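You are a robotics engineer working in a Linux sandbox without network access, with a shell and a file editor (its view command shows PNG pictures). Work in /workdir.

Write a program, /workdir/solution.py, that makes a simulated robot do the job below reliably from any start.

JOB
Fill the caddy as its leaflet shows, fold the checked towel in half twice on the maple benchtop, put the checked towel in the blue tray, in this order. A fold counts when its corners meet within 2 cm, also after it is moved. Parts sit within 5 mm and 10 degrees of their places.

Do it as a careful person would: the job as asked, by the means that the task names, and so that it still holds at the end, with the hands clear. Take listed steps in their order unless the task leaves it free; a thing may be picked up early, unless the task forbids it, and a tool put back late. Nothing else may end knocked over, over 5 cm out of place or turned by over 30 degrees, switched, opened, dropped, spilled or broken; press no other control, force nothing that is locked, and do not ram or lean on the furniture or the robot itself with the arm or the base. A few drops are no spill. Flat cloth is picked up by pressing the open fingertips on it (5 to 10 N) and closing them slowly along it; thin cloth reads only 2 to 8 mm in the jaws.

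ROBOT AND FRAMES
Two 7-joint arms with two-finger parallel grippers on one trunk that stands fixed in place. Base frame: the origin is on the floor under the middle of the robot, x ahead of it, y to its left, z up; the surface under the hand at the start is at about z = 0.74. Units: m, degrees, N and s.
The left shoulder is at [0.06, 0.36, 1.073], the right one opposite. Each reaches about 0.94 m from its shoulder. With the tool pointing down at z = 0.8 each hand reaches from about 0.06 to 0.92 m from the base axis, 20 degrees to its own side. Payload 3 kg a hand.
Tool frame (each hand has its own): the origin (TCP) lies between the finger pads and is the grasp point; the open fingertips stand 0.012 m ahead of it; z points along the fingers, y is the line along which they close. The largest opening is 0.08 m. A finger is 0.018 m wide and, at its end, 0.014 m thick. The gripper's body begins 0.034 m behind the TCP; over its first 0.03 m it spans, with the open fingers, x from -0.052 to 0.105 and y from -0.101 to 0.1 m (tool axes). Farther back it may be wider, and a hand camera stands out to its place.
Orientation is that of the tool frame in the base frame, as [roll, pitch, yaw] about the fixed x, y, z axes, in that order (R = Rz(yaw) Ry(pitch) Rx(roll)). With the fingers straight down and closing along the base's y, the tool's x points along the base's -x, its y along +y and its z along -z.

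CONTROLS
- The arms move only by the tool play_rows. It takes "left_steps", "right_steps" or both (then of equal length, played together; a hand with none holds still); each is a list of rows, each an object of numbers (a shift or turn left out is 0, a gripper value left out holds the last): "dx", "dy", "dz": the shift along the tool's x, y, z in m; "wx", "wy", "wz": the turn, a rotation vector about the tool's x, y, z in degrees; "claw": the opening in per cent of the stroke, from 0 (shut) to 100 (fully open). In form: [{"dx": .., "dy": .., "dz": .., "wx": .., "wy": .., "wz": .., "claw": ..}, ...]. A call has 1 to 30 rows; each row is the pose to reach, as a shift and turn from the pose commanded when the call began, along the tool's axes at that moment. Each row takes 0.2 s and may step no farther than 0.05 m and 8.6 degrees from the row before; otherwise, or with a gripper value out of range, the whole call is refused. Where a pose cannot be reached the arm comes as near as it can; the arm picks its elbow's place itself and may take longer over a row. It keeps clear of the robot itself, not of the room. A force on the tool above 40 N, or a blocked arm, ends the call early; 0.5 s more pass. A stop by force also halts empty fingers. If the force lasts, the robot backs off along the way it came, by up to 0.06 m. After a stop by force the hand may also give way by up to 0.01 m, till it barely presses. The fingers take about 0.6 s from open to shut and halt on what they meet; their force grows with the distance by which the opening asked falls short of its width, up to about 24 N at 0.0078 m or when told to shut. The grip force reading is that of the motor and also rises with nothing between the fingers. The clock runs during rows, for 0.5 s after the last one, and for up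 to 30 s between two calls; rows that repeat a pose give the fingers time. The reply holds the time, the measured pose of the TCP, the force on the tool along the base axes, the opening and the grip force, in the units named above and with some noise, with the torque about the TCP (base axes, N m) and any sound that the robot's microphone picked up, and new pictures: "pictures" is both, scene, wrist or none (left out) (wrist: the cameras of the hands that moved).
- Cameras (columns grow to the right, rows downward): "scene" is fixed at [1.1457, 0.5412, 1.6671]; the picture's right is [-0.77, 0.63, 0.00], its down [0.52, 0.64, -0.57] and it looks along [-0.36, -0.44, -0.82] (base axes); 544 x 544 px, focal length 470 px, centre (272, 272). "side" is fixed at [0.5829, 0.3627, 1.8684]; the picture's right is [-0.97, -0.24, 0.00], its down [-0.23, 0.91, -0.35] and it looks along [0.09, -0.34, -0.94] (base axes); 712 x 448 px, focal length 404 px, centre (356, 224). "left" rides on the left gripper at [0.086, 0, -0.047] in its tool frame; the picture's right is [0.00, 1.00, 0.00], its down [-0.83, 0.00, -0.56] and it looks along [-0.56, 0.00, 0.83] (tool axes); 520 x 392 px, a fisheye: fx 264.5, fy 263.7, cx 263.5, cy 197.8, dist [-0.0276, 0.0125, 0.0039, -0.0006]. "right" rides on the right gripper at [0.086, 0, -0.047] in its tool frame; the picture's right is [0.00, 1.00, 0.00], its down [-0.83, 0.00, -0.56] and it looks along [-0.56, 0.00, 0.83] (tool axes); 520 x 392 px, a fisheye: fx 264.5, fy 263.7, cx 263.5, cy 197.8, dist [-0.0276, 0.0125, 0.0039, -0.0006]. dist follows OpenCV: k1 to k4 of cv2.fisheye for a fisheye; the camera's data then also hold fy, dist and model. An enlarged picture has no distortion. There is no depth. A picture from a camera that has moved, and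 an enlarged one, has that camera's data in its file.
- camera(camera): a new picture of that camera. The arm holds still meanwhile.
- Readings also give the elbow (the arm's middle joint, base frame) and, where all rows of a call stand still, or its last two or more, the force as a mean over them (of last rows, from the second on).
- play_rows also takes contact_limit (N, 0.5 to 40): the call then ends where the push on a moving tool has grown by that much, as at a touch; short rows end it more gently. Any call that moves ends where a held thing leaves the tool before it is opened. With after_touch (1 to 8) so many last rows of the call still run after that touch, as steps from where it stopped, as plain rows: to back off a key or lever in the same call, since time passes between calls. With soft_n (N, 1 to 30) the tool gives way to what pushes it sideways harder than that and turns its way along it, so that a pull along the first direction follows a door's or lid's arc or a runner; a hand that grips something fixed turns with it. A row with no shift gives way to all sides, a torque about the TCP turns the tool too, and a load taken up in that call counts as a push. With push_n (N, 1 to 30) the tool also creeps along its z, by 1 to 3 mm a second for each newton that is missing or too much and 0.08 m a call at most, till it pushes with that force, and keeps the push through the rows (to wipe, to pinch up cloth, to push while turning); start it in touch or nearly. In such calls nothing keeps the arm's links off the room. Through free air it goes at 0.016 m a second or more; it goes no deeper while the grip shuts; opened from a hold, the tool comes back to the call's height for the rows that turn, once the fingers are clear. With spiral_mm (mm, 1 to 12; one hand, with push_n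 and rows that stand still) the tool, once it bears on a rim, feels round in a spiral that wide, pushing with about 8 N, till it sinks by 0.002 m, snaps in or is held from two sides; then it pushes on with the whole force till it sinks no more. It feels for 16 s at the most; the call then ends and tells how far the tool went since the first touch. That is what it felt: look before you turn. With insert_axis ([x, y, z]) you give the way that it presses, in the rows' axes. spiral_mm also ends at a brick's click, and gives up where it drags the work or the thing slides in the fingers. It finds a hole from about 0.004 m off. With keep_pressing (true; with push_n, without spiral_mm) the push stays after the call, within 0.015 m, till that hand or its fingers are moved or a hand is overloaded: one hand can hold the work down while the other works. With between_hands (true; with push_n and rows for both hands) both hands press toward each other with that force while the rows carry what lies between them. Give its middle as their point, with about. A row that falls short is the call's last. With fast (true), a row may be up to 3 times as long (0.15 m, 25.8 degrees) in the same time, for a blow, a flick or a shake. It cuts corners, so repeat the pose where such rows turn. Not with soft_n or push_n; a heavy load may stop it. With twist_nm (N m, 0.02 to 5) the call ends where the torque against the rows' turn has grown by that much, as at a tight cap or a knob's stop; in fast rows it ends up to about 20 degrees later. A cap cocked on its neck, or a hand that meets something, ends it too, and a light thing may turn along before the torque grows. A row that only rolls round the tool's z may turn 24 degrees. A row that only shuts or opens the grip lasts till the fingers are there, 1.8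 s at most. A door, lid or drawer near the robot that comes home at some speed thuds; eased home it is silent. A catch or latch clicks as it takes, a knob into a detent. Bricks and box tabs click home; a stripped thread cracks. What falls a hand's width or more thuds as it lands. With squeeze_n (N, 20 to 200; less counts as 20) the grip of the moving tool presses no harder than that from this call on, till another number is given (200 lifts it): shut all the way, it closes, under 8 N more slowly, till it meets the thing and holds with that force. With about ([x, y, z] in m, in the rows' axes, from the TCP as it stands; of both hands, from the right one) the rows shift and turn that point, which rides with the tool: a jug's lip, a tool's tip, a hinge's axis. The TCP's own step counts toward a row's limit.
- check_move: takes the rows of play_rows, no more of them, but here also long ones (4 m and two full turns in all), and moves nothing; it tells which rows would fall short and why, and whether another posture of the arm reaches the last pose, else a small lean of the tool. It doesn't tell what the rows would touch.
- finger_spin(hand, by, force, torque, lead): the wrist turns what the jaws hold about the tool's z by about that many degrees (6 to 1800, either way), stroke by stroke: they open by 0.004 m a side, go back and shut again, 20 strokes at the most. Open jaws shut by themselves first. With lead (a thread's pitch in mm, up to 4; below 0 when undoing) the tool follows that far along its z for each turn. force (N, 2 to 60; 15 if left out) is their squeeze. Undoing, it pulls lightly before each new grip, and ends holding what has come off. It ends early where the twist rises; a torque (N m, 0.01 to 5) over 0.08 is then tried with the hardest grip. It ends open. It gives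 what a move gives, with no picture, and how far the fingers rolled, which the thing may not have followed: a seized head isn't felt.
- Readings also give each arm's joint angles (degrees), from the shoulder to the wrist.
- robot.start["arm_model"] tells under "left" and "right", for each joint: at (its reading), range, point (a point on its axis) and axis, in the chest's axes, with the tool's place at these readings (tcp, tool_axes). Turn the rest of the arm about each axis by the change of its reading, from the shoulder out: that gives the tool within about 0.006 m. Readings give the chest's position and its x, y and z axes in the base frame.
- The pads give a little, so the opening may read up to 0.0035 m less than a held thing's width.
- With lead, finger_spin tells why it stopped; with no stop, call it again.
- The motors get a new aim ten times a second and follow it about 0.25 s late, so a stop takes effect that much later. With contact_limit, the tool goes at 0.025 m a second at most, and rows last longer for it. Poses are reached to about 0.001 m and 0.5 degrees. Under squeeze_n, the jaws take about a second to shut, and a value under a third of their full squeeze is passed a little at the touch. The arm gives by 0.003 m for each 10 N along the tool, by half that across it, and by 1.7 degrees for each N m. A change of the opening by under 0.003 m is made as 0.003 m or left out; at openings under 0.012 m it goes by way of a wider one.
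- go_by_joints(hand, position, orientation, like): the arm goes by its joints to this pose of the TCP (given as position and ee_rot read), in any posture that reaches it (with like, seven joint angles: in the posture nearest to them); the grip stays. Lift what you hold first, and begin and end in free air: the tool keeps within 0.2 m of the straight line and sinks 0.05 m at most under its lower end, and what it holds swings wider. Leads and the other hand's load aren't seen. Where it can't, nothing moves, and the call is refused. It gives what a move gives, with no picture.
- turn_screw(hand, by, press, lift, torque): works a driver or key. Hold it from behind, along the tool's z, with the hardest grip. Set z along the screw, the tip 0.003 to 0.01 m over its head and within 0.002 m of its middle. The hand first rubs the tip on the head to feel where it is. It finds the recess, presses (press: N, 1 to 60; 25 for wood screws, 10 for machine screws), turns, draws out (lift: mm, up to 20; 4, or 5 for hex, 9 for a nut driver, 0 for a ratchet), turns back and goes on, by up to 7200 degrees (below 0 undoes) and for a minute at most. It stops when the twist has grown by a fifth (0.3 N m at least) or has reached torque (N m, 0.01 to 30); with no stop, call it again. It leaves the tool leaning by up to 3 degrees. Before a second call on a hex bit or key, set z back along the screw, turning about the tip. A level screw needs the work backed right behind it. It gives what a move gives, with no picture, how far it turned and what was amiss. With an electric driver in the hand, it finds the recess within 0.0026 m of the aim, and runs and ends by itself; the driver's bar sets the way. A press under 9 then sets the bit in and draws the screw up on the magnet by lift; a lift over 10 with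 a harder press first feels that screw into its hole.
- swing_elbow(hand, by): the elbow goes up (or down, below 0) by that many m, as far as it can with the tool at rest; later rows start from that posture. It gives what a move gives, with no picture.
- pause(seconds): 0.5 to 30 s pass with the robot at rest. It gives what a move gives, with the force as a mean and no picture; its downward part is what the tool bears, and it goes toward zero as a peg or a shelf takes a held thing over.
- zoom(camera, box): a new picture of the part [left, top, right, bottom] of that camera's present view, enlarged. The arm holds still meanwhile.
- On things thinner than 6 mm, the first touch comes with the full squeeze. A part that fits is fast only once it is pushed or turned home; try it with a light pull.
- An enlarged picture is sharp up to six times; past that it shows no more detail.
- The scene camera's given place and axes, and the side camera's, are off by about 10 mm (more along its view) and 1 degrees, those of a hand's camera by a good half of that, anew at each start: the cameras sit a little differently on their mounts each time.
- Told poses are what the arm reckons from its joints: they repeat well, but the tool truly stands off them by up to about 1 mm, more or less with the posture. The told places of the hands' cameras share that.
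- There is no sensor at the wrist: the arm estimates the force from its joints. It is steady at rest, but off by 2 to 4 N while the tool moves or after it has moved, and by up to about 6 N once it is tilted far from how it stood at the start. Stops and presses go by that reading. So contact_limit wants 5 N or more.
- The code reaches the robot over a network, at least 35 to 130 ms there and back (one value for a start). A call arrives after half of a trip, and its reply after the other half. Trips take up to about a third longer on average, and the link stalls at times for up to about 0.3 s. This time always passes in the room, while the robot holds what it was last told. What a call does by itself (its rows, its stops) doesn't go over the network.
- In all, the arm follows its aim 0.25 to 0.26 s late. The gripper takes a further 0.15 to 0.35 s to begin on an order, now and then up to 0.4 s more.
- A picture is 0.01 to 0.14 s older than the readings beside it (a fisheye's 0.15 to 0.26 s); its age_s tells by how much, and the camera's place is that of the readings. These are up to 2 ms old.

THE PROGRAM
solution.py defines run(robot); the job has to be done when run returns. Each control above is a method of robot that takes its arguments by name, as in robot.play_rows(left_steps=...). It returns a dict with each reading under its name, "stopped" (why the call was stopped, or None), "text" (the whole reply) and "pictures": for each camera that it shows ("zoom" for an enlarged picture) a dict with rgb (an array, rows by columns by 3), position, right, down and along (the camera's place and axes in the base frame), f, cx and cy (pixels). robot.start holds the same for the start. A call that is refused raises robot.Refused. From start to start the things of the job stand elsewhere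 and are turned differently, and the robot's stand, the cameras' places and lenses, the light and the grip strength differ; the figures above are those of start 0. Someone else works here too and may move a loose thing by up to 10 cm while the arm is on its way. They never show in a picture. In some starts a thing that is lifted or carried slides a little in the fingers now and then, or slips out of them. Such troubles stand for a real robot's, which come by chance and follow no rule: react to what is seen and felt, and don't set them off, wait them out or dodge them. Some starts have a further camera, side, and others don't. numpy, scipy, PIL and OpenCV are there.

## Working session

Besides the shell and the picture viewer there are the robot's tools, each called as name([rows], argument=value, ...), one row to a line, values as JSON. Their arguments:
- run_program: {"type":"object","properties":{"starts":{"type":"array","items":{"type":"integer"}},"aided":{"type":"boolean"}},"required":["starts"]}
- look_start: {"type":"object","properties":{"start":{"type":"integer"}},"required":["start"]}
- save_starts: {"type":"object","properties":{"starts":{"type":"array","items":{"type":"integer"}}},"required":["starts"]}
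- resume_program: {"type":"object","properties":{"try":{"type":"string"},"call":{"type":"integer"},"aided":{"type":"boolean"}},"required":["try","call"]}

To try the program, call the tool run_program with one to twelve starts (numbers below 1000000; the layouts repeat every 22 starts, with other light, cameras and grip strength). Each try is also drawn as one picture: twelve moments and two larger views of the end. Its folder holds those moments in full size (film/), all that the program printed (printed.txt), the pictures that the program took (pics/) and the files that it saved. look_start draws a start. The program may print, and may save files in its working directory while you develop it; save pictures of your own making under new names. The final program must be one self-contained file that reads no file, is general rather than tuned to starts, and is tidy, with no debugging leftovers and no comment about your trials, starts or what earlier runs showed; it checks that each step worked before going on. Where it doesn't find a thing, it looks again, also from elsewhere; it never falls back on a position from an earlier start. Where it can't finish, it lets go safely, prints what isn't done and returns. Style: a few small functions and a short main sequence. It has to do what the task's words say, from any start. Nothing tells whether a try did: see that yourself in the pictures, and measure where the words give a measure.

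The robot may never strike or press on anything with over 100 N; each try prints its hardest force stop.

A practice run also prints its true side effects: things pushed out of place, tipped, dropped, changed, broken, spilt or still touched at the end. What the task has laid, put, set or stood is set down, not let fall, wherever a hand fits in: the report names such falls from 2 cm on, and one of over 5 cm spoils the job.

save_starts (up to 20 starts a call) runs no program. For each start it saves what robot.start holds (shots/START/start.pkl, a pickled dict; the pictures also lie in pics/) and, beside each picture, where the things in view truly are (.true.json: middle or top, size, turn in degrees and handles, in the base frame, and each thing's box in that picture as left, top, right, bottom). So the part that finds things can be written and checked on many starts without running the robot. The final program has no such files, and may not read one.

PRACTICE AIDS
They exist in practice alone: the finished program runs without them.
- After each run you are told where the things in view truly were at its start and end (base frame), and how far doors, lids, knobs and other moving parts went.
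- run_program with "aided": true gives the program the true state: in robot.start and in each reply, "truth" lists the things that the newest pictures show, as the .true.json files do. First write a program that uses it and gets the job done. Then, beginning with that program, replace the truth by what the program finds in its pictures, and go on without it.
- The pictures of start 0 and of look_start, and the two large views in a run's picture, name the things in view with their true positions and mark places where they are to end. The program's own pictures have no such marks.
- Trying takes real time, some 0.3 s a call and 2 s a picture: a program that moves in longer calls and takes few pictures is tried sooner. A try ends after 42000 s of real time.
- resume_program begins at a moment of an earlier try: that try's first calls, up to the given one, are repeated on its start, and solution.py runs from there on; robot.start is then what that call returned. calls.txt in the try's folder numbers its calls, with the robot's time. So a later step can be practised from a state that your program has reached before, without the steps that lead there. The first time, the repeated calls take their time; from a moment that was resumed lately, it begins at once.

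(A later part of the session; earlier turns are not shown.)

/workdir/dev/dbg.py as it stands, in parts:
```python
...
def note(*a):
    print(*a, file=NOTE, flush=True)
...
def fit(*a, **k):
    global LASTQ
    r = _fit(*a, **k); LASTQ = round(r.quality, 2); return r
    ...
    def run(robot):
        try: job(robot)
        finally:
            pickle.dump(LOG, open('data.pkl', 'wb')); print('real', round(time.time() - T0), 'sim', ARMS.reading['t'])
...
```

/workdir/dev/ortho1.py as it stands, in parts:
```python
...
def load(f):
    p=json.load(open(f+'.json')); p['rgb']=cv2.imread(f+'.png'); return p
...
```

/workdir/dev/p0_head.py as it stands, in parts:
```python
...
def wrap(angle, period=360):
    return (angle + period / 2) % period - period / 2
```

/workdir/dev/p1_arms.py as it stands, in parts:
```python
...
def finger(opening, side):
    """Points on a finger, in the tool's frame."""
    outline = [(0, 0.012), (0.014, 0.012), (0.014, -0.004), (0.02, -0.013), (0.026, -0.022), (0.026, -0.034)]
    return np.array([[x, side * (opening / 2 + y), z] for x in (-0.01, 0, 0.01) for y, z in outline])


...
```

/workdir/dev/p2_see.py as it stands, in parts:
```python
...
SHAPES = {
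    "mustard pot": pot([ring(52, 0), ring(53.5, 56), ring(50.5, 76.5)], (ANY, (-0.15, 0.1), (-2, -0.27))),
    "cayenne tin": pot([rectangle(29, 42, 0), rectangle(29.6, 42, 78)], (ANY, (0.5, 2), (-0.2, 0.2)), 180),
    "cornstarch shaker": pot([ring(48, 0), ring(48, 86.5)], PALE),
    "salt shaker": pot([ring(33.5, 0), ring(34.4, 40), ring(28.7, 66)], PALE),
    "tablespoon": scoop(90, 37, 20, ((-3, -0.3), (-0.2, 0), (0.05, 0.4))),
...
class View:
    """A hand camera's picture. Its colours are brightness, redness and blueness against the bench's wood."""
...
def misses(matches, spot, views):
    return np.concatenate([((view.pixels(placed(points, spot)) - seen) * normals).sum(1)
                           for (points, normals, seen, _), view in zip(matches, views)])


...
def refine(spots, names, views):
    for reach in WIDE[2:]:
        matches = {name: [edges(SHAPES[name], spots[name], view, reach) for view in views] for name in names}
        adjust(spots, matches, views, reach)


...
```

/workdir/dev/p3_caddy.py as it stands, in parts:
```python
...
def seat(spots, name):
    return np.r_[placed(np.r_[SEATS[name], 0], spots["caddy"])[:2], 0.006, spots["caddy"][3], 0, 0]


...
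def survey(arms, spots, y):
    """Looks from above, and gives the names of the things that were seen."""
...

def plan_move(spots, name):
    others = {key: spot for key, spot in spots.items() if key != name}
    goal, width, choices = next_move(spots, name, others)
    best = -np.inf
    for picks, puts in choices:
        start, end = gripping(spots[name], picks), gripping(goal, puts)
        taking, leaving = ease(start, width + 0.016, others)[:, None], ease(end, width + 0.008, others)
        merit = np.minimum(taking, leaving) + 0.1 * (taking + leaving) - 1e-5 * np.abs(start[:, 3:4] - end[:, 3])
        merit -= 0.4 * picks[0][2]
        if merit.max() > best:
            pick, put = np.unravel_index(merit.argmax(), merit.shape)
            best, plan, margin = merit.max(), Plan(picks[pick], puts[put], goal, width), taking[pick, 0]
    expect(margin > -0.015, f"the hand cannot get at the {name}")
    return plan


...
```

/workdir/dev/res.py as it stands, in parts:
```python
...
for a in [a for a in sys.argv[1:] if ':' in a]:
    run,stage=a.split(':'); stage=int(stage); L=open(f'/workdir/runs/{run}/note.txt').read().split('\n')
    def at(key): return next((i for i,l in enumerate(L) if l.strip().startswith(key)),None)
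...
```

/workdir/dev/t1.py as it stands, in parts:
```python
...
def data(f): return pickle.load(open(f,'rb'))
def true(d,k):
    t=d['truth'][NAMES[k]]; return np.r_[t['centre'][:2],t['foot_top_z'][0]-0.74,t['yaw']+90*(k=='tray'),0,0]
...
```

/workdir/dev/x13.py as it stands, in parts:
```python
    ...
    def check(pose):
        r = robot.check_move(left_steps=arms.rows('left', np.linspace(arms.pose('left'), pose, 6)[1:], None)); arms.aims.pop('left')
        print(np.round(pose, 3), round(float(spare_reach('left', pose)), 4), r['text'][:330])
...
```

View /workdir/view/m.png

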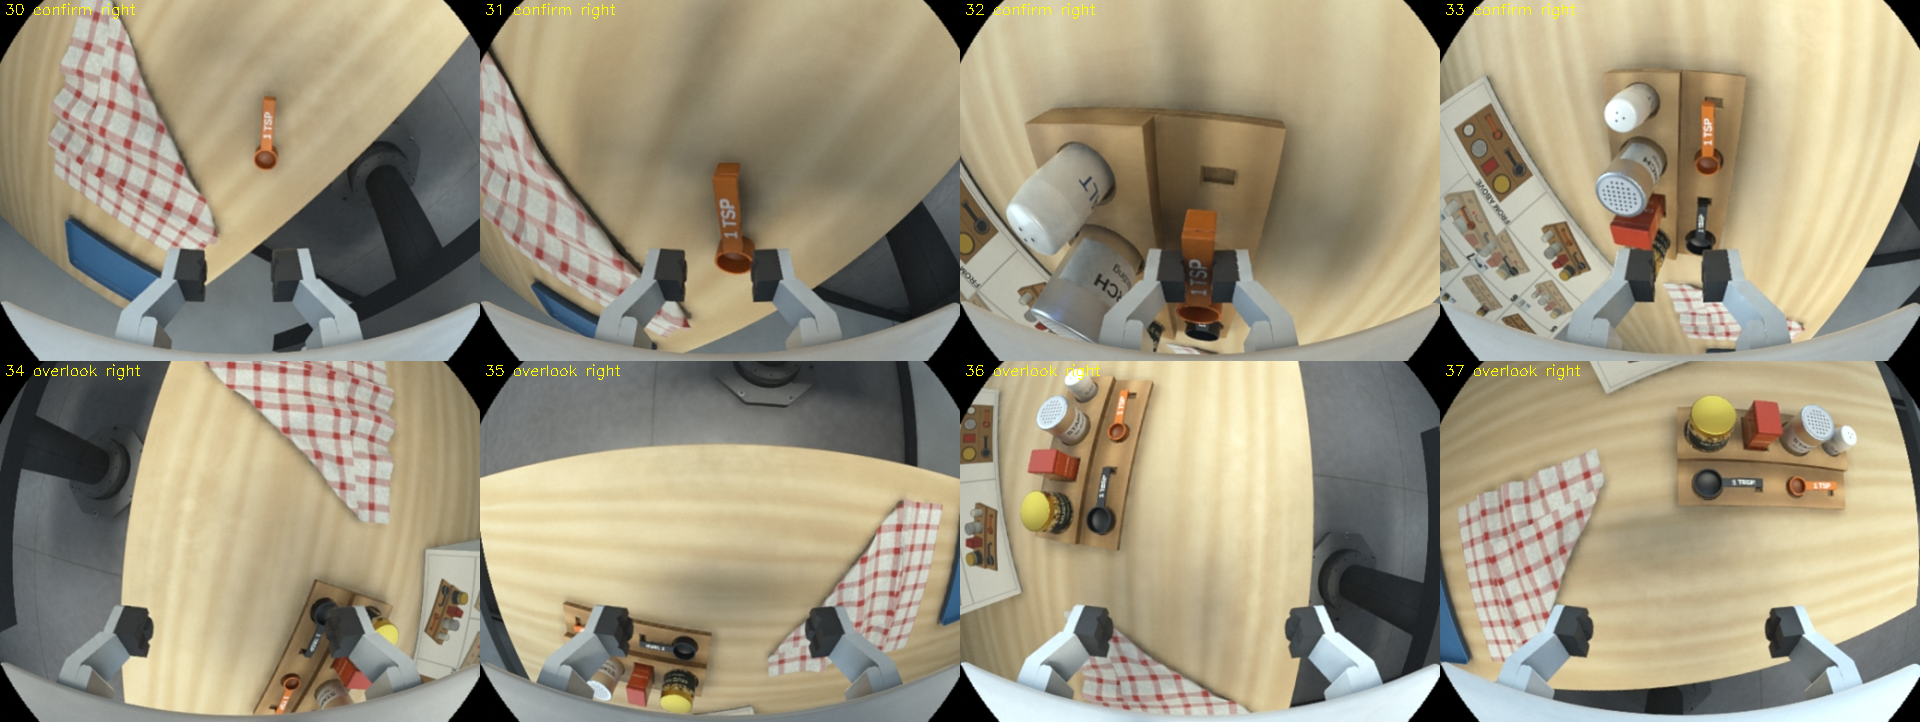

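```bash
cd /workdir; python - <<'EOF'
import pickle,cv2,numpy as np
D=pickle.load(open('runs/080_start1110/data.pkl','rb'))
ims=[]
for i,(x,y) in ((30,(290,145)),(31,(272,235)),(33,(290,145)),(36,(170,60)),(37,(405,135))):
    im=D[i]['view']['rgb'][max(y-60,0):y+60,x-60:x+60,::-1]
    ims.append(cv2.resize(np.ascontiguousarray(im),(420,420),interpolation=cv2.INTER_CUBIC))
cv2.imwrite('view/m.png',np.hstack(ims))
EOF
ls runs/080_start1110/film | head -30; cat start0/pics/000_scene.json; ls shots | head -3; python -c "
import json;d=json.load(open('/workdir/shots/0/pics/000_scene.true.json'));print(json.dumps(d)[:2500])"
```

```text
00_0s.png
01_47s.png
02_73s.png
03_93s.png
04_111s.png
05_163s.png
06_195s.png
07_250s.png
08_299s.png
09_355s.png
10_441s.png
11_504s.png
{"position": [1.1457, 0.5412, 1.6671], "right": [-0.7734, 0.634, 0.0], "down": [0.5222, 0.637, -0.5671], "along": [-0.3595, -0.4386, -0.8237], "f": 469.7, "cx": 272.0, "cy": 272.0, "age_s": 0.045}0
1
10
{"time_s": 0.0, "things": [{"name": "seasoning caddy", "centre": [0.854, -0.351, 0.753], "size": [0.26, 0.136, 0.026], "yaw": -96.0, "tilt": 0, "foot_top_z": [0.74, 0.766], "box": [96, 177, 188, 260]}, {"name": "wholegrain mustard pot", "centre": [0.711, -0.284, 0.778], "size": [0.054, 0.054, 0.076], "yaw": -96.0, "tilt": 0, "foot_top_z": [0.74, 0.816], "box": [187, 179, 210, 213]}, {"name": "cayenne tin", "centre": [0.701, -0.11, 0.779], "size": [0.03, 0.043, 0.078], "yaw": -48.0, "tilt": 0, "foot_top_z": [0.74, 0.818], "box": [233, 215, 249, 248]}, {"name": "cornstarch shaker", "centre": [0.715, -0.362, 0.783], "size": [0.049, 0.049, 0.086], "yaw": -67.0, "tilt": 0, "foot_top_z": [0.74, 0.826], "box": [169, 162, 190, 197]}, {"name": "small salt shaker", "centre": [0.79, -0.112, 0.774], "size": [0.034, 0.034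, 0.068], "yaw": -52.0, "tilt": 0, "foot_top_z": [0.74, 0.808], "box": [205, 238, 221, 264]}, {"name": "tablespoon scoop", "centre": [0.592, -0.322, 0.75], "size": [0.09, 0.037, 0.02], "yaw": -74.0, "tilt": 0, "foot_top_z": [0.74, 0.76], "box": [212, 167, 240, 187]}, {"name": "teaspoon scoop", "centre": [0.576, -0.168, 0.748], "size": [0.079, 0.026, 0.016], "yaw": -74.0, "tilt": 0, "foot_top_z": [0.74, 0.756], "box": [252, 196, 278, 213]}, {"name": "checked towel", "centre": [0.767, 0.066, 0.745], "corners": [[0.588, 0.092, 0.752], [0.916, -0.11, 0.741], [0.9, 0.207, 0.741], [0.588, 0.21, 0.744]], "top_z": 0.763, "own_corners": [[0.588, 0.21, 0.744], [0.809, 0.107, 0.763], [0.916, -0.11, 0.741], [0.9, 0.207, 0.741]], "lies_open": 0.65, "box": [172, 261, 364, 376]}, {"name": "maple benchtop", "top": [0.93, 0.0, 0.74], "size": [1.38, 0.78], "yaw": -90.0}, {"name": "linen tray", "top": [0.786, 0.396, 0.744], "size": [0.223, 0.263], "yaw": -85.0}, {"name": "blue tray", "centre": [0.786, 0.396, 0.75], "size": [0.235, 0.275, 0.02], "yaw": -85.0, "tilt": 0, "foot_top_z": [0.74, 0.76], "box": [280, 329, 451, 500]}]}
```

View /workdir/view/m.png

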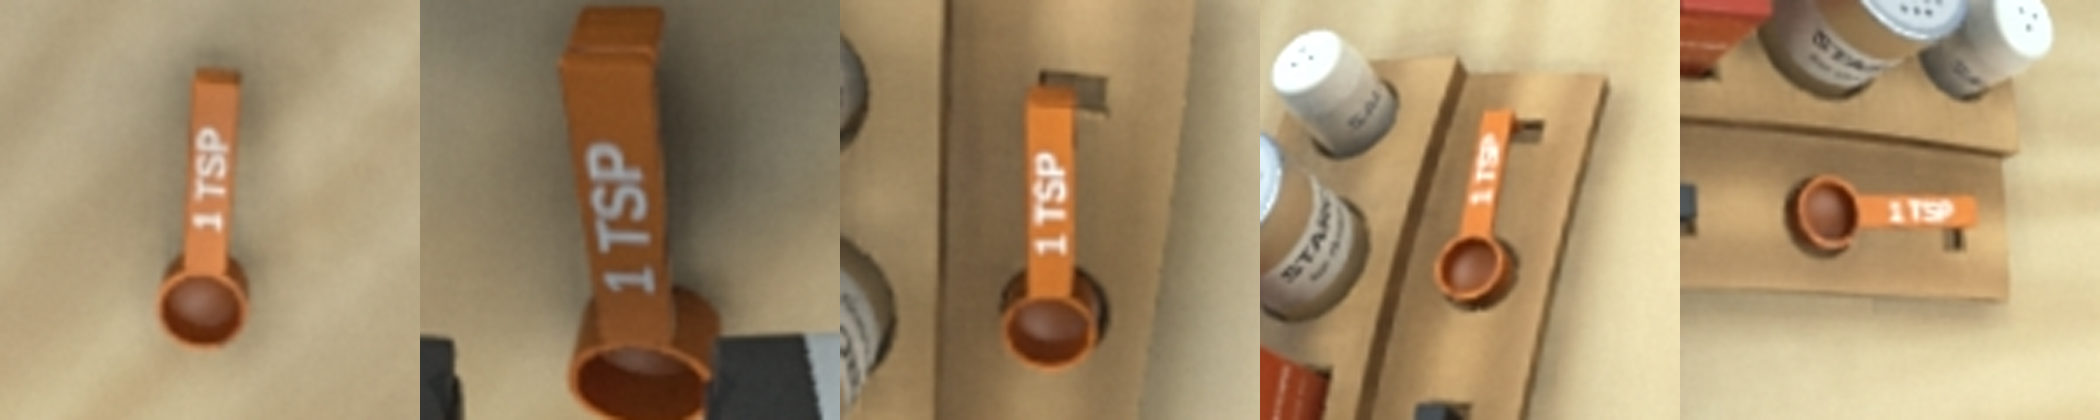

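```bash
cd /workdir
nproc; cat > dev/t19.py <<'EOF'
# offline survey accuracy over logged runs: python dev/t19.py [patch file]
import sys,glob,pickle,json,re,os,time
os.environ['OMP_NUM_THREADS']=os.environ['OPENBLAS_NUM_THREADS']='1'
from multiprocessing import Pool
for f in sorted(glob.glob('/workdir/dev/p[0-3]_*.py')): exec(open(f).read())
for f in sys.argv[1:]: exec(open(f).read())
cv2.setNumThreads(1)
NAMES={'mustard pot':'wholegrain mustard pot','cayenne tin':'cayenne tin','cornstarch shaker':'cornstarch shaker','salt shaker':'small salt shaker','tablespoon':'tablespoon scoop','teaspoon':'teaspoon scoop','caddy':'seasoning caddy','tray':'blue tray'}
def truth(start):
    T={}
    for f in glob.glob(f'/workdir/shots/{start%22}/pics/*.true.json'):
        for t in json.load(open(f))['things']: T[t['name']]=t
    return T
def view(d,mount):
    R=Rotation.from_euler('xyz',d['rot'],degrees=True)
    fingers=[np.vstack([finger(d['width'],s),[[0.012,s*0.07,-0.06]]]) for s in (1,-1)]
    return View(d['view'],mount,[R.apply(p)+d['pos'] for p in fingers])
class Fake:
    def __init__(s,D): s.D=D; s.mount=np.zeros(6)
    def overlook(s,h,y): return [view(d,s.mount) for d in s.D[:4]]
def one(run):
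    D=pickle.load(open(run+'/data.pkl','rb')); start=int(run.split('start')[1]); T=truth(start)
    if len(D)<4 or D[0]['tag']!='overlook' or D[0]['cam']!='right': return None
    a=Fake(D); spots={}; t=time.time(); seen=survey(a,spots,0)
    err={n:np.r_[(spots[n][:2]-T[NAMES[n]]['centre'][:2])*1000,wrap(spots[n][3]-T[NAMES[n]]['yaw'],SHAPES[n].symmetry)] for n in seen}
    P=np.array([T[NAMES[n]]['centre'][:2] for n in seen]); E=np.array([err[n][:2] for n in seen])/1000; P=P-P.mean(0)
    rot=np.degrees((P[:,0]*E[:,1]-P[:,1]*E[:,0]).sum()/(P**2).sum())
    return os.path.basename(run),len(seen),err['caddy'],rot,np.sqrt((E**2).sum(1).mean())*1000,a.mount,time.time()-t
if __name__=='__main__':
    np.set_printoptions(precision=1,suppress=True,linewidth=200)
    runs=[r for r in sorted(glob.glob('/workdir/runs/0[6-9]*')) if os.path.exists(r+'/data.pkl') and re.match(r'(067|071|075|076|08|09)',os.path.basename(r))]
    seen=set(); runs=[r for r in runs if not (r.split('start')[1] in seen or seen.add(r.split('start')[1]))]
    with Pool() as p: R=[r for r in p.map(one,runs,1) if r]
    for n,c,e,rot,rms,m,t in R: print(n,c,e,f'rot {rot:.2f} rms {rms:.1f}',m[:3]*1000,np.degrees(m[3:]).round(2).tolist(),f'{t:.0f}s')
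    print('rot sd',np.std([r[3] for r in R]).round(2),'rms',np.mean([r[4] for r in R]).round(2),'max',np.max([r[4] for r in R]).round(2))
EOF
time python dev/t19.py
```

```text
2
067_start114 7 [ 0.4 -0.1 -0.3] rot 0.04 rms 0.6 [-3.4  2.5  0.1] [-0.08, 0.07, -0.42] 21s
067_start131 7 [0.4 1.1 1. ] rot 0.48 rms 1.4 [-1.6  1.  -4.2] [-0.23, 0.62, -0.6] 21s
067_start139 7 [0.2 0.9 0.5] rot 0.18 rms 0.9 [-1.1 -6.2  6.8] [0.51, 0.32, 0.35] 20s
067_start147 7 [ 2.1 -0.3 -0.1] rot -0.46 rms 1.9 [ 1.9  1.5 14.6] [0.11, -0.67, 0.19] 21s
067_start151 7 [ 0.2 -0.  -0.7] rot -0.28 rms 1.0 [-4.2  2.8 -1.7] [0.3, 0.38, 0.5] 20s
067_start3 7 [ 1.4 -0.7  0.3] rot 0.11 rms 0.9 [  0.8   1.4 -14.8] [0.61, -0.11, 0.45] 20s
071_start138 7 [0.4 0.8 0.2] rot -0.08 rms 0.7 [2.  3.5 8.1] [-0.2, 0.27, 0.02] 21s
071_start149 7 [0.5 3.2 0.6] rot 0.85 rms 2.4 [-1.2 -6.4  2.9] [0.31, -0.35, -1.48] 22s
075_start220 7 [1.4 1.  1.1] rot 0.47 rms 1.3 [ 0.9 -1.7 10.5] [0.33, -0.14, -0.25] 21s
075_start221 7 [-0.5  3.7  1.2] rot 0.84 rms 2.6 [-2.9  1.3  1.1] [-0.19, -0.11, -0.78] 21s
075_start222 7 [1.6 0.9 0.4] rot 0.66 rms 1.8 [-8.9 -1.1 -8.2] [0.32, -0.05, -1.22] 21s
075_start225 7 [-0.4  0.1  0.3] rot -0.14 rms 0.7 [-3.1 -4.9  1.8] [0.22, 0.02, -0.3] 20s
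075_start228 7 [1.1 0.4 0.6] rot 0.67 rms 2.2 [-1.6  4.5  2.5] [-0.05, 0.28, 0.02] 21s
075_start229 7 [ 1.8  1.4 -0.1] rot 0.28 rms 1.1 [-3.4 -2.2  3.7] [0.05, 0.2, -0.22] 22s
075_start230 7 [0.8 1.6 1. ] rot 0.63 rms 1.7 [0.3 1.3 1.1] [0.16, 0.05, -0.03] 21s
075_start231 7 [ 0.8 -0.1  0.3] rot 0.09 rms 0.8 [-6.   1.1  8. ] [-0.08, 0.2, -0.73] 20s
076_start236 7 [-0.1  0.4  0.6] rot 0.25 rms 1.0 [ 1.3 -2.7  2.2] [-0.39, -0.33, -0.4] 20s
076_start240 7 [ 0.4 -0.2 -0.3] rot -0.17 rms 0.6 [ 4.   3.1 12.5] [-0.52, -0.16, 0.63] 20s
076_start241 7 [-0.3  1.   0.3] rot -0.22 rms 2.0 [-7.7 -3.3  2.6] [-0.01, -0.04, 0.05] 18s
080_start1100 7 [0.6 1.5 0.7] rot 0.08 rms 1.5 [-2.8 -8.9 -2.5] [0.39, 0.48, -0.35] 19s
080_start1101 7 [-0.1  0.2  0.3] rot -0.08 rms 0.8 [  0.2   3.9 -20.2] [0.7, 0.48, -0.23] 19s
080_start1102 7 [ 0.6 -1.5 -0.5] rot -0.24 rms 1.0 [ 2.   0.4 15.3] [0.1, 0.01, 0.22] 19s
080_start1103 7 [1.  1.2 0.7] rot 0.47 rms 1.2 [-5.4 -2.   3.4] [-0.13, 0.21, -0.61] 20s
080_start1104 7 [ 0.6 -1.1 -0.6] rot -0.30 rms 1.2 [ 6.5  1.1 -5.1] [-0.52, -0.22, -0.31] 20s
080_start1105 7 [ 0.2 -2.3 -0.1] rot -0.55 rms 1.8 [ -0.9  -1.8 -10.7] [0.05, 0.25, 0.53] 20s
080_start1106 7 [ 0.1 -1.4 -0. ] rot -0.33 rms 1.2 [-3.8 -0.4 -5.3] [0.12, -0.42, 0.43] 20s
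080_start1107 7 [0.1 0.6 0.1] rot -0.04 rms 0.9 [-4.1 -3.7 -8.2] [-0.29, -0.28, -0.31] 20s
080_start1108 7 [1.1 1.7 0.5] rot 0.57 rms 1.8 [ 1.2  0.9 -3. ] [0.5, -0.31, -0.21] 20s
080_start1109 7 [ 1.9  0.8 -0.2] rot 0.14 rms 1.0 [ 1.1  0.2 -3.9] [0.28, 0.02, -0.15] 20s
080_start1110 7 [2.6 2.7 1.5] rot 1.06 rms 2.6 [-0.1  4.8 -4.4] [-0.15, 0.63, -1.3] 20s
rot sd 0.42 rms 1.36 max 2.65
real	5m5.599s
user	9m47.741s
sys	0m5.035s
```

```bash
cd /workdir; cat > dev/t20.py <<'EOF'
# offline: calibration variants, judged by the close views' errors. starts from truth spots + logged mount
import sys,glob,pickle,json,re,os,time
os.environ['OMP_NUM_THREADS']=os.environ['OPENBLAS_NUM_THREADS']='1'
from multiprocessing import Pool
for f in sorted(glob.glob('/workdir/dev/p[0-3]_*.py')): exec(open(f).read())
cv2.setNumThreads(1)
src=open('/workdir/dev/t19.py').read(); exec(src[src.index('NAMES='):src.index('class Fake')])
PRIOR=np.full(6,0.1)
def adjust(spots, matches, views, reach):
    mount, before = views[0].mount, np.array([spots[name] for name in matches])
    units = np.array([[1, 1, 0, 1000 * (SHAPES[name].symmetry > 1), 0, 0] for name in matches])
    def errors(values):
        mount[:] = values[:6]
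        spots.update(zip(matches, before + values[6:].reshape(-1, 6) * units))
        return np.concatenate([0.1 * values, np.tile(PRIOR*values[:6]/30,900)] + [misses(matches[name], spots[name], views) for name in matches])
    errors(least_squares(errors, np.r_[mount, np.zeros(units.size)], loss="cauchy", f_scale=reach / 3, gtol=1e-12).x)
def spot_of(t): return np.r_[t['centre'][:2],0,t['yaw'],0,0]
def one(a):
    global PRIOR
    run,(extra,PRIOR)=a; PRIOR=np.array(PRIOR)
    D=pickle.load(open(run+'/data.pkl','rb')); start=int(run.split('start')[1]); T=truth(start)
    mount=np.array(D[4]['mount']); L=open(run+'/note.txt').read().split('\n')
    spots={}
    for l in L:
        m=re.match(r'\s+locate (.*) True \[([^\]]*)\]',l)
        if m and m[1] not in spots: spots[m[1]]=np.array(m[2].split(),float)
        if 'plan_move' in l: break
    views=[view(d,mount) for d in D[:4]+[D[i] for i in extra]]
    if extra is not None: refine(spots,list(spots),views)
    seen=list(spots)
    P=np.array([T[NAMES[n]]['centre'][:2] for n in seen]); E=np.array([spots[n][:2] for n in seen])-P; P=P-P.mean(0)
    rot=np.degrees((P[:,0]*E[:,1]-P[:,1]*E[:,0]).sum()/(P**2).sum())
    hov,cad=[],[]; name=None
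    for j,l in enumerate(L):
        m=re.match(r'\s+plan_move (.*?) \[',l)
        if m: name=m[1]; first=True
        m=re.match(r"\d+ look (\d+) right \['confirm', '(\w+)'",l)
        if not m or '!!' in L[j+1]: continue
        d=D[int(m[1])]; TT=d['truth'] or T
        if m[2]=='pick_up' and first:
            first=False; s=spot_of(TT[NAMES[name]]); f=fit(SHAPES[name],s,[view(d,mount)],tinted=False)
            if f.quality>0.5: hov.append((f.spot-s)[:2]*1000)
        elif 'confirm caddy' in L[j+1]:
            s=spot_of(TT['seasoning caddy']); f=fit(SHAPES['caddy'],s,[view(d,mount)],tinted=False)
            cad.append((seat({'caddy':f.spot},name)-seat({'caddy':s},name))[:2]*1000)
    return os.path.basename(run),rot,np.sqrt((E**2).sum(1).mean())*1000,np.linalg.norm(hov,axis=1),np.linalg.norm(cad,axis=1),mount
if __name__=='__main__':
    np.set_printoptions(precision=1,suppress=True,linewidth=200)
    runs=[r for r in sorted(glob.glob('/workdir/runs/0[6-9]*')) if os.path.exists(r+'/data.pkl') and re.match(r'(071|075|076|080_start1110|080_start1105)',os.path.basename(r))]
    seen=set(); runs=[r for r in runs if not (r.split('start')[1] in seen or seen.add(r.split('start')[1]))]
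    for variant in eval(sys.argv[1]):
        with Pool() as p: R=p.map(one,[(r,variant) for r in runs],1)
        if len(sys.argv)>2:
            for n,rot,rms,h,c,m in R: print(n,f'rot {rot:.2f} rms {rms:.1f}',h,c,m[:3]*1000,np.degrees(m[3:]).round(2).tolist())
        H=np.concatenate([r[3] for r in R]); C=np.concatenate([r[4] for r in R])
        print(variant,'rot sd',np.std([r[1] for r in R]).round(2),'rms',np.mean([r[2] for r in R]).round(2),'hover',np.percentile(H,[50,90,100]).round(2).tolist(),'seat',np.percentile(C,[50,90,100]).round(2).tolist(),flush=True)
EOF
time python dev/t20.py "[([],[0.1]*6)]" v
```

```text
071_start114 rot 0.17 rms 0.6 [1.  0.8 0.7 0.5 0.3 0.6] [0.5 0.6 0.5 1.1 0.2 0.6] [-3.6  2.7  0.4] [-0.07, 0.08, -0.52]
071_start131 rot 0.24 rms 0.8 [0.8 1.4 0.7 0.8 0.8 0.5 0.8] [1.2 0.5 0.5 1.8 1.1 0.1] [-1.2  0.6 -4.3] [-0.29, 0.57, -0.36]
071_start138 rot -0.11 rms 0.8 [1.4 0.2 1.2 1.1 1.  0.8] [1.  1.4 0.7 1.1 1.  0.1] [2.  3.5 8. ] [-0.2, 0.27, 0.05]
071_start139 rot -0.11 rms 0.9 [1.5 0.9 1.5 0.9 1.6 1.2] [2.2 1.5 0.9 2.  1.3 1.2] [-0.5 -5.9  6.6] [0.55, 0.25, 0.66]
071_start147 rot -0.24 rms 1.4 [1.  0.6 1.5 0.6 1.  0.8] [1.4 1.1 1.9 2.  1.  1. ] [ 1.4  1.3 14.7] [0.1, -0.59, -0.03]
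071_start149 rot 0.73 rms 2.2 [2.7 1.7 3.4 1.7 2.9 2.8] [1.4 1.1 1.9 1.4 2.  2. ] [-1.1 -6.3  3. ] [0.33, -0.36, -1.37]
071_start151 rot -0.47 rms 1.5 [2.6 1.  2.1 1.4 1.4 2. ] [1.9 2.  2.4 2.5 2.1 2.2] [-3.9  2.9 -1.5] [0.31, 0.36, 0.69]
071_start3 rot 0.21 rms 1.0 [1.7 1.5 1.1 1.7 1.7 2.1 0.9 1.5] [1.5 1.2 0.9 2.3 0.5 1. ] [  0.7   1.3 -14.7] [0.6, -0.12, 0.35]
075_start220 rot 0.47 rms 1.2 [1.4 0.8 1.4 2.1 0.9 1.4] [0.9 1.2 1.  0.7 1.1 0.5] [ 0.9 -1.7 10.4] [0.34, -0.14, -0.25]
075_start221 rot 0.77 rms 2.5 [2.5 2.1 3.3 1.1 3.  1.1] [2.8 1.5 1.7 0.9 2.1 0.6] [-2.7  1.3  1.1] [-0.18, -0.13, -0.7]
075_start222 rot 0.48 rms 1.4 [2.3 0.9 0.7 2.4 0.9] [1.5 1.8 0.8 2. ] [-8.6 -1.1 -8.3] [0.31, -0.09, -1.04]
075_start225 rot -0.16 rms 0.7 [1.5 0.8 3.1 2.1 1.4 1.6] [1.9 1.4 0.6 0.5 2.  1.3] [-3.2 -4.8  1.8] [0.23, 0.04, -0.26]
075_start228 rot 0.67 rms 2.3 [1.5 0.1 0.3 2.6 1.8 2.6 2.5 1.9 1.9] [1.  0.6 1.5 1.  0.9 0.2] [-1.6  4.6  2.5] [-0.05, 0.28, 0.01]
075_start229 rot 0.23 rms 1.1 [1.1 0.4 0.8 0.8 0.8 0.5] [1.8 1.5 1.4 1.5] [-3.3 -2.2  3.7] [0.05, 0.18, -0.17]
075_start230 rot 0.69 rms 1.9 [1.7 0.3 1.3 2.1 1.2 0.9] [2.5 0.8 0.5 0.5 1.2 0.5] [0.3 1.3 1. ] [0.17, 0.06, -0.08]
075_start231 rot 0.04 rms 0.8 [0.4 0.2 0.6 0.4 0.9 0.4 0.9 1.2] [0.5 0.8 1.7 0.8 1.7 0.5] [-5.9  1.1  7.9] [-0.07, 0.19, -0.67]
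076_start236 rot 0.23 rms 1.0 [0.6 1.  1.4 1.7 1.3 2.1 0.8 0.6] [1.1 1.2 0.8 0.1 0.3 0.5] [ 1.3 -2.7  2.2] [-0.4, -0.32, -0.38]
076_start240 rot -0.03 rms 0.4 [1.6 1.  1.  0.3 0.8 1. ] [0.8 0.7 0.8 1.2 0.7 1.5] [ 3.7  3.1 12.4] [-0.51, -0.13, 0.49]
076_start241 rot -0.22 rms 2.0 [3.2 2.  2.1 1.3 3.2 2.1] [4.  0.8 2.1 1.2 2.5 1.1] [-7.6 -3.4  2.6] [-0.03, -0.04, 0.05]
080_start1105 rot -0.48 rms 1.7 [1.6 2.3 0.7 3.2 0.6 0.5] [1.6 0.7 1.1 3.1 2.6 2.3] [ -1.   -2.1 -10.7] [0.02, 0.25, 0.48]
080_start1110 rot 1.02 rms 2.5 [1.  0.8 3.1 3.4 1.8 3.1] [1.5 2.  2.1 2.3 0.8 2.8] [ 0.   4.8 -4.3] [-0.15, 0.62, -1.27]
([], [0.1, 0.1, 0.1, 0.1, 0.1, 0.1]) rot sd 0.41 rms 1.37 hover [1.21, 2.63, 3.42] seat [1.16, 2.23, 4.0]
real	0m32.834s
user	1m0.086s
sys	0m2.090s
```

```bash
cd /workdir; time python dev/t20.py "[([],[0.1,0.1,0.1,1,1,1]),([],[0.1,0.1,0.1,2,2,2]),([],[0.1,0.1,0.1,4,4,4]),([4],[0.1]*6),([4,8],[0.1]*6),([4,5,6],[0.1]*6),([4,8],[0.1,0.1,0.1,2,2,2]),([4,8,12,16],[0.1]*6)]"
```

```text
([], [0.1, 0.1, 0.1, 1, 1, 1]) rot sd 0.36 rms 1.32 hover [1.26, 2.64, 3.51] seat [1.37, 2.47, 3.95]
([], [0.1, 0.1, 0.1, 2, 2, 2]) rot sd 0.39 rms 1.38 hover [1.41, 2.92, 4.09] seat [1.75, 2.97, 4.84]
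([], [0.1, 0.1, 0.1, 4, 4, 4]) rot sd 0.4 rms 1.41 hover [1.59, 3.11, 4.49] seat [1.94, 3.29, 5.33]
([4], [0.1, 0.1, 0.1, 0.1, 0.1, 0.1]) rot sd 0.11 rms 0.99 hover [0.89, 1.63, 2.35] seat [1.06, 2.09, 3.74]
([4, 8], [0.1, 0.1, 0.1, 0.1, 0.1, 0.1]) rot sd 0.11 rms 0.98 hover [0.89, 1.61, 2.32] seat [1.11, 2.06, 3.72]
([4, 5, 6], [0.1, 0.1, 0.1, 0.1, 0.1, 0.1]) rot sd 0.11 rms 0.99 hover [0.89, 1.64, 2.59] seat [1.03, 1.88, 3.13]
([4, 8], [0.1, 0.1, 0.1, 2, 2, 2]) rot sd 0.18 rms 1.07 hover [1.01, 1.94, 2.98] seat [1.46, 2.31, 3.25]
([4, 8, 12, 16], [0.1, 0.1, 0.1, 0.1, 0.1, 0.1]) rot sd 0.09 rms 0.96 hover [0.83, 1.61, 2.23] seat [1.05, 1.94, 3.8]
real	6m2.657s
user	10m51.835s
sys	0m14.594s
```

```bash
cd /workdir; sed -i 's/np.linalg.norm(hov,axis=1),np.linalg.norm(cad,axis=1),mount$/np.linalg.norm(hov,axis=1),np.linalg.norm(cad,axis=1),mount,np.array(cad)/; s/for n,rot,rms,h,c,m in R: print(n,f.rot {rot:.2f} rms {rms:.1f}.,h,c,m\[:3\]\*1000,np.degrees(m\[3:\]).round(2).tolist())/for n,rot,rms,h,c,m,v in R: print(n,f"rot {rot:.2f} rms {rms:.1f}",v[:,0],v[:,1],m[:3]*1000,np.degrees(m[3:]).round(2).tolist())/' dev/t20.py; python dev/t20.py "[([4,5,6],[0.1]*6),([4,5,8,9],[0.1]*6)]" v
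```

```text
071_start114 rot 0.02 rms 0.4 [ 0.5  0.1 -0.2 -0.7 -0.1 -0.5] [-0.2 -0.3  0.2 -0.1  0.5  0.7] [-3.6  3.1  1. ] [-0.03, 0.09, -0.36]
071_start131 rot 0.30 rms 0.9 [-0.6 -0.2  0.4  1.2 -0.6  0.2] [ 0.7 -0.1  0.4  1.4  0.5  0. ] [-1.7  0.4 -4.1] [-0.32, 0.67, -0.37]
071_start138 rot 0.01 rms 0.6 [-0.4  0.8  0.4  1.  -0.8  0.3] [0.6 0.6 0.6 0.7 0.  0.1] [1.6 3.4 8.4] [-0.23, 0.33, -0.06]
071_start139 rot 0.17 rms 0.9 [-0.8 -0.2  0.4 -0.3 -0.5 -0.8] [ 1.2  0.7 -0.3  1.6  0.7  0.3] [-1.4 -5.6  7.2] [0.57, 0.35, 0.39]
071_start147 rot 0.06 rms 0.9 [0.4 0.5 1.4 1.4 0.9 0.7] [ 0.9  1.   0.9  1.6 -0.6  0.6] [ 1.2  1.1 15.9] [0.04, -0.59, -0.32]
071_start149 rot 0.16 rms 1.2 [-0.3 -0.  -0.2 -0.7 -0.1 -0.2] [0.5 1.1 1.  0.9 1.  1. ] [-1.1 -5.2  3.7] [0.46, -0.27, -0.78]
071_start151 rot 0.16 rms 0.9 [ 0.2 -0.  -0.8 -1.1 -1.  -1.2] [0.8 0.8 1.2 1.3 1.6 1.9] [-4.6  3.2 -0.9] [0.31, 0.41, 0.08]
071_start3 rot -0.07 rms 0.9 [ 0.5  0.8  1.1 -1.2  0.3 -0.1] [-1.  -0.1 -0.3 -0.8 -1.  -0.5] [  0.8   1.9 -14. ] [0.67, -0.09, 0.62]
075_start220 rot -0.03 rms 0.7 [-0.4 -1.1  0.4  0.4 -1.3 -0.1] [ 0.2 -1.   0.5  0.1 -0.2 -0.2] [ 1.4 -1.6 11.1] [0.33, -0.19, 0.25]
075_start221 rot -0.00 rms 1.6 [-1.2 -1.   0.1  0.1 -1.  -0.6] [2.1 1.5 1.2 1.8 0.4 1.2] [-1.4  1.9  2. ] [-0.11, -0.28, 0.06]
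075_start222 rot 0.10 rms 0.8 [0.9 0.6 0.9 0. ] [-0.4 -1.5 -1.1 -0.8] [-8.  -0.5 -7.5] [0.39, -0.14, -0.65]
075_start225 rot 0.02 rms 0.7 [-1.3 -0.8  0.6  0.1 -1.8  1.2] [ 0.5  0.6 -0.   0.7 -0.5 -0.6] [-3.2 -4.6  2.3] [0.23, 0.01, -0.44]
075_start228 rot -0.02 rms 1.3 [-0.2  0.3 -0.  -0.5 -0.3  0.1] [-0.6 -0.7 -0.5  0.  -1.  -0.5] [-1.6  4.9  3. ] [-0.01, 0.34, 0.7]
075_start229 rot 0.30 rms 1.3 [1.4 1.2 0.3 0. ] [0.9 1.2 1.9 1.6] [-3.4 -2.   4.7] [0.06, 0.18, -0.22]
075_start230 rot 0.10 rms 0.7 [-1.2 -0.5 -0.2  0.2 -1.6 -0.6] [0.9 0.6 1.2 1.  0.9 0.5] [1.3 1.9 2.5] [0.22, -0.06, 0.49]
075_start231 rot 0.17 rms 0.9 [0.5 0.9 1.  0.9 0.5 0.6] [-0.2 -0.7 -1.6  0.3 -1.6  0.2] [-6.2  0.8  8.5] [-0.14, 0.22, -0.77]
076_start236 rot 0.10 rms 0.9 [-0.3 -0.3  0.8  0.7  0.4  0.5] [-0.3 -0.3 -1.2  1.  -0.8 -0.4] [ 1.2 -2.1  2.9] [-0.31, -0.28, -0.23]
076_start240 rot 0.12 rms 0.5 [ 0.3  0.2 -0.  -0.5  0.4 -0.7] [ 0.6  0.2  0.4  0.6 -0.6  1. ] [ 3.2  3.  12.8] [-0.54, -0.05, 0.36]
076_start241 rot -0.03 rms 1.6 [-1.6 -1.2 -0.3 -0.1 -0.3 -0.4] [1.8 2.1 2.1 1.8 0.6 1.3] [-7.8 -1.9  4.1] [0.15, -0.04, -0.15]
080_start1105 rot -0.11 rms 1.6 [-0.7 -0.1 -0.3 -0.5  0.3  0.2] [-1.1 -0.8 -2.2 -2.8 -3.1 -2.8] [-2.1 -1.8 -9.9] [0.03, 0.41, 0.15]
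080_start1110 rot 0.07 rms 1.4 [-0.2  0.4  0.7  2.1  0.9  2.4] [ 1.2  1.5  0.3  0.2 -1.3  0.8] [ 1.1  5.4 -2.9] [-0.09, 0.51, -0.31]
([4, 5, 6], [0.1, 0.1, 0.1, 0.1, 0.1, 0.1]) rot sd 0.11 rms 0.99 hover [0.89, 1.64, 2.59] seat [1.03, 1.88, 3.13]
071_start114 rot -0.00 rms 0.5 [ 0.4 -0.  -0.3 -0.7  0.  -0.4] [-0.2 -0.4  0.  -0.1  0.5  0.6] [-3.8  3.3  0.5] [0.01, 0.14, -0.33]
071_start131 rot 0.32 rms 1.0 [-0.7 -0.3  0.2  1.1 -0.8  0.1] [ 0.9 -0.3  0.3  1.5  0.6  0.1] [-1.3  0.6 -4.3] [-0.28, 0.58, -0.42]
071_start138 rot 0.01 rms 0.6 [-0.5  0.7  0.3  0.9 -0.8  0.3] [0.6 0.5 0.5 0.7 0.  0. ] [1.6 3.3 8.3] [-0.23, 0.32, -0.05]
071_start139 rot 0.17 rms 0.9 [-0.6 -0.1  0.3 -0.1 -0.7 -0.7] [ 1.2  0.6 -0.4  1.7  0.6  0.4] [-1.6 -5.4  7.1] [0.6, 0.39, 0.38]
071_start147 rot 0.02 rms 1.0 [0.3 0.4 1.2 1.5 0.6 1. ] [ 0.7  0.9  0.9  1.5 -0.5  0.6] [ 0.9  1.2 15.7] [0.04, -0.52, -0.28]
071_start149 rot 0.17 rms 1.1 [ 0.1  0.2 -0.1 -0.5  0.  -0.2] [0.4 1.1 0.8 1.3 0.6 0.7] [-1.1 -5.   4. ] [0.48, -0.28, -0.78]
071_start151 rot 0.12 rms 1.0 [ 0.6  0.3 -0.6 -0.8 -0.9 -1. ] [0.7 0.7 1.4 1.5 1.9 2.3] [-4.8  3.6 -0.8] [0.37, 0.44, 0.11]
071_start3 rot -0.04 rms 0.9 [ 0.5  0.8  1.  -1.1  0.1 -0. ] [-1.1 -0.1 -0.7 -1.  -1.  -0.5] [  0.6   1.8 -14.1] [0.66, -0.06, 0.58]
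075_start220 rot -0.09 rms 0.6 [-0.6 -1.   0.5  0.5 -1.   0.2] [ 0.  -1.   0.4 -0.1 -0.2 -0.3] [ 1.  -1.7 11. ] [0.32, -0.11, 0.3]
075_start221 rot -0.06 rms 1.6 [-1.4 -1.2 -0.1  0.1 -1.1 -0.4] [2.2 1.5 1.5 1.4 0.4 1. ] [-1.6  1.5  1.9] [-0.17, -0.25, 0.13]
075_start222 rot 0.16 rms 0.9 [0.9 0.8 0.7 0. ] [-0.6 -1.5 -1.  -1.1] [-8.2 -0.7 -7.6] [0.36, -0.12, -0.71]
075_start225 rot 0.12 rms 0.8 [-1.  -0.5  0.6  0.4 -1.7  1.1] [ 0.4  0.4 -0.4  0.9 -0.2 -1. ] [-3.4 -4.3  2.6] [0.27, 0.04, -0.52]
075_start228 rot 0.02 rms 1.4 [-0.4  0.1 -0.1 -0.7 -0.3  0.2] [-0.7 -0.6 -0.3 -0.3 -0.8 -0.3] [-1.5  4.6  2.9] [-0.05, 0.32, 0.65]
075_start229 rot 0.25 rms 1.1 [1.3 1.2 0.5 0.3] [0.7 1.  1.8 1.5] [-3.9 -1.9  4.5] [0.09, 0.27, -0.21]
075_start230 rot 0.05 rms 0.7 [-1.3 -0.5 -0.2  0.1 -1.4 -0.5] [0.8 0.6 1.1 0.8 0.9 0.4] [1.  1.9 2.2] [0.22, -0.02, 0.53]
075_start231 rot 0.17 rms 0.8 [0.4 0.7 0.9 0.7 0.6 0.5] [ 0.  -0.6 -1.5  0.3 -1.5  0.1] [-6.1  0.8  8.3] [-0.13, 0.22, -0.78]
076_start236 rot 0.04 rms 0.8 [-0.1 -0.2  0.8  0.9  0.4  0.4] [-0.3 -0.4 -1.4  1.2 -1.  -0.6] [ 1.  -1.9  2.9] [-0.28, -0.25, -0.17]
076_start240 rot 0.09 rms 0.6 [ 0.3  0.3  0.  -0.5  0.4 -0.7] [ 0.6  0.2  0.5  0.7 -0.7  1.1] [ 3.1  3.1 12.9] [-0.53, -0.05, 0.4]
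076_start241 rot -0.10 rms 1.6 [-1.6 -1.2 -0.2 -0.  -0.6 -0.2] [1.7 2.1 2.  1.7 0.6 1.2] [-8.1 -1.9  4. ] [0.15, 0.01, -0.08]
080_start1105 rot -0.10 rms 1.5 [-0.6  0.  -0.4 -0.5  0.4  0.3] [-1.2 -0.9 -2.2 -2.5 -3.2 -2.9] [ -2.1  -1.5 -10.1] [0.08, 0.4, 0.15]
080_start1110 rot 0.09 rms 1.3 [-0.2  0.3  0.8  2.2  0.8  2.6] [ 1.   1.4  0.1  0.  -1.5  0.9] [ 0.8  5.5 -3.1] [-0.07, 0.57, -0.32]
([4, 5, 8, 9], [0.1, 0.1, 0.1, 0.1, 0.1, 0.1]) rot sd 0.11 rms 0.98 hover [0.88, 1.63, 2.52] seat [1.03, 2.05, 3.22]
```

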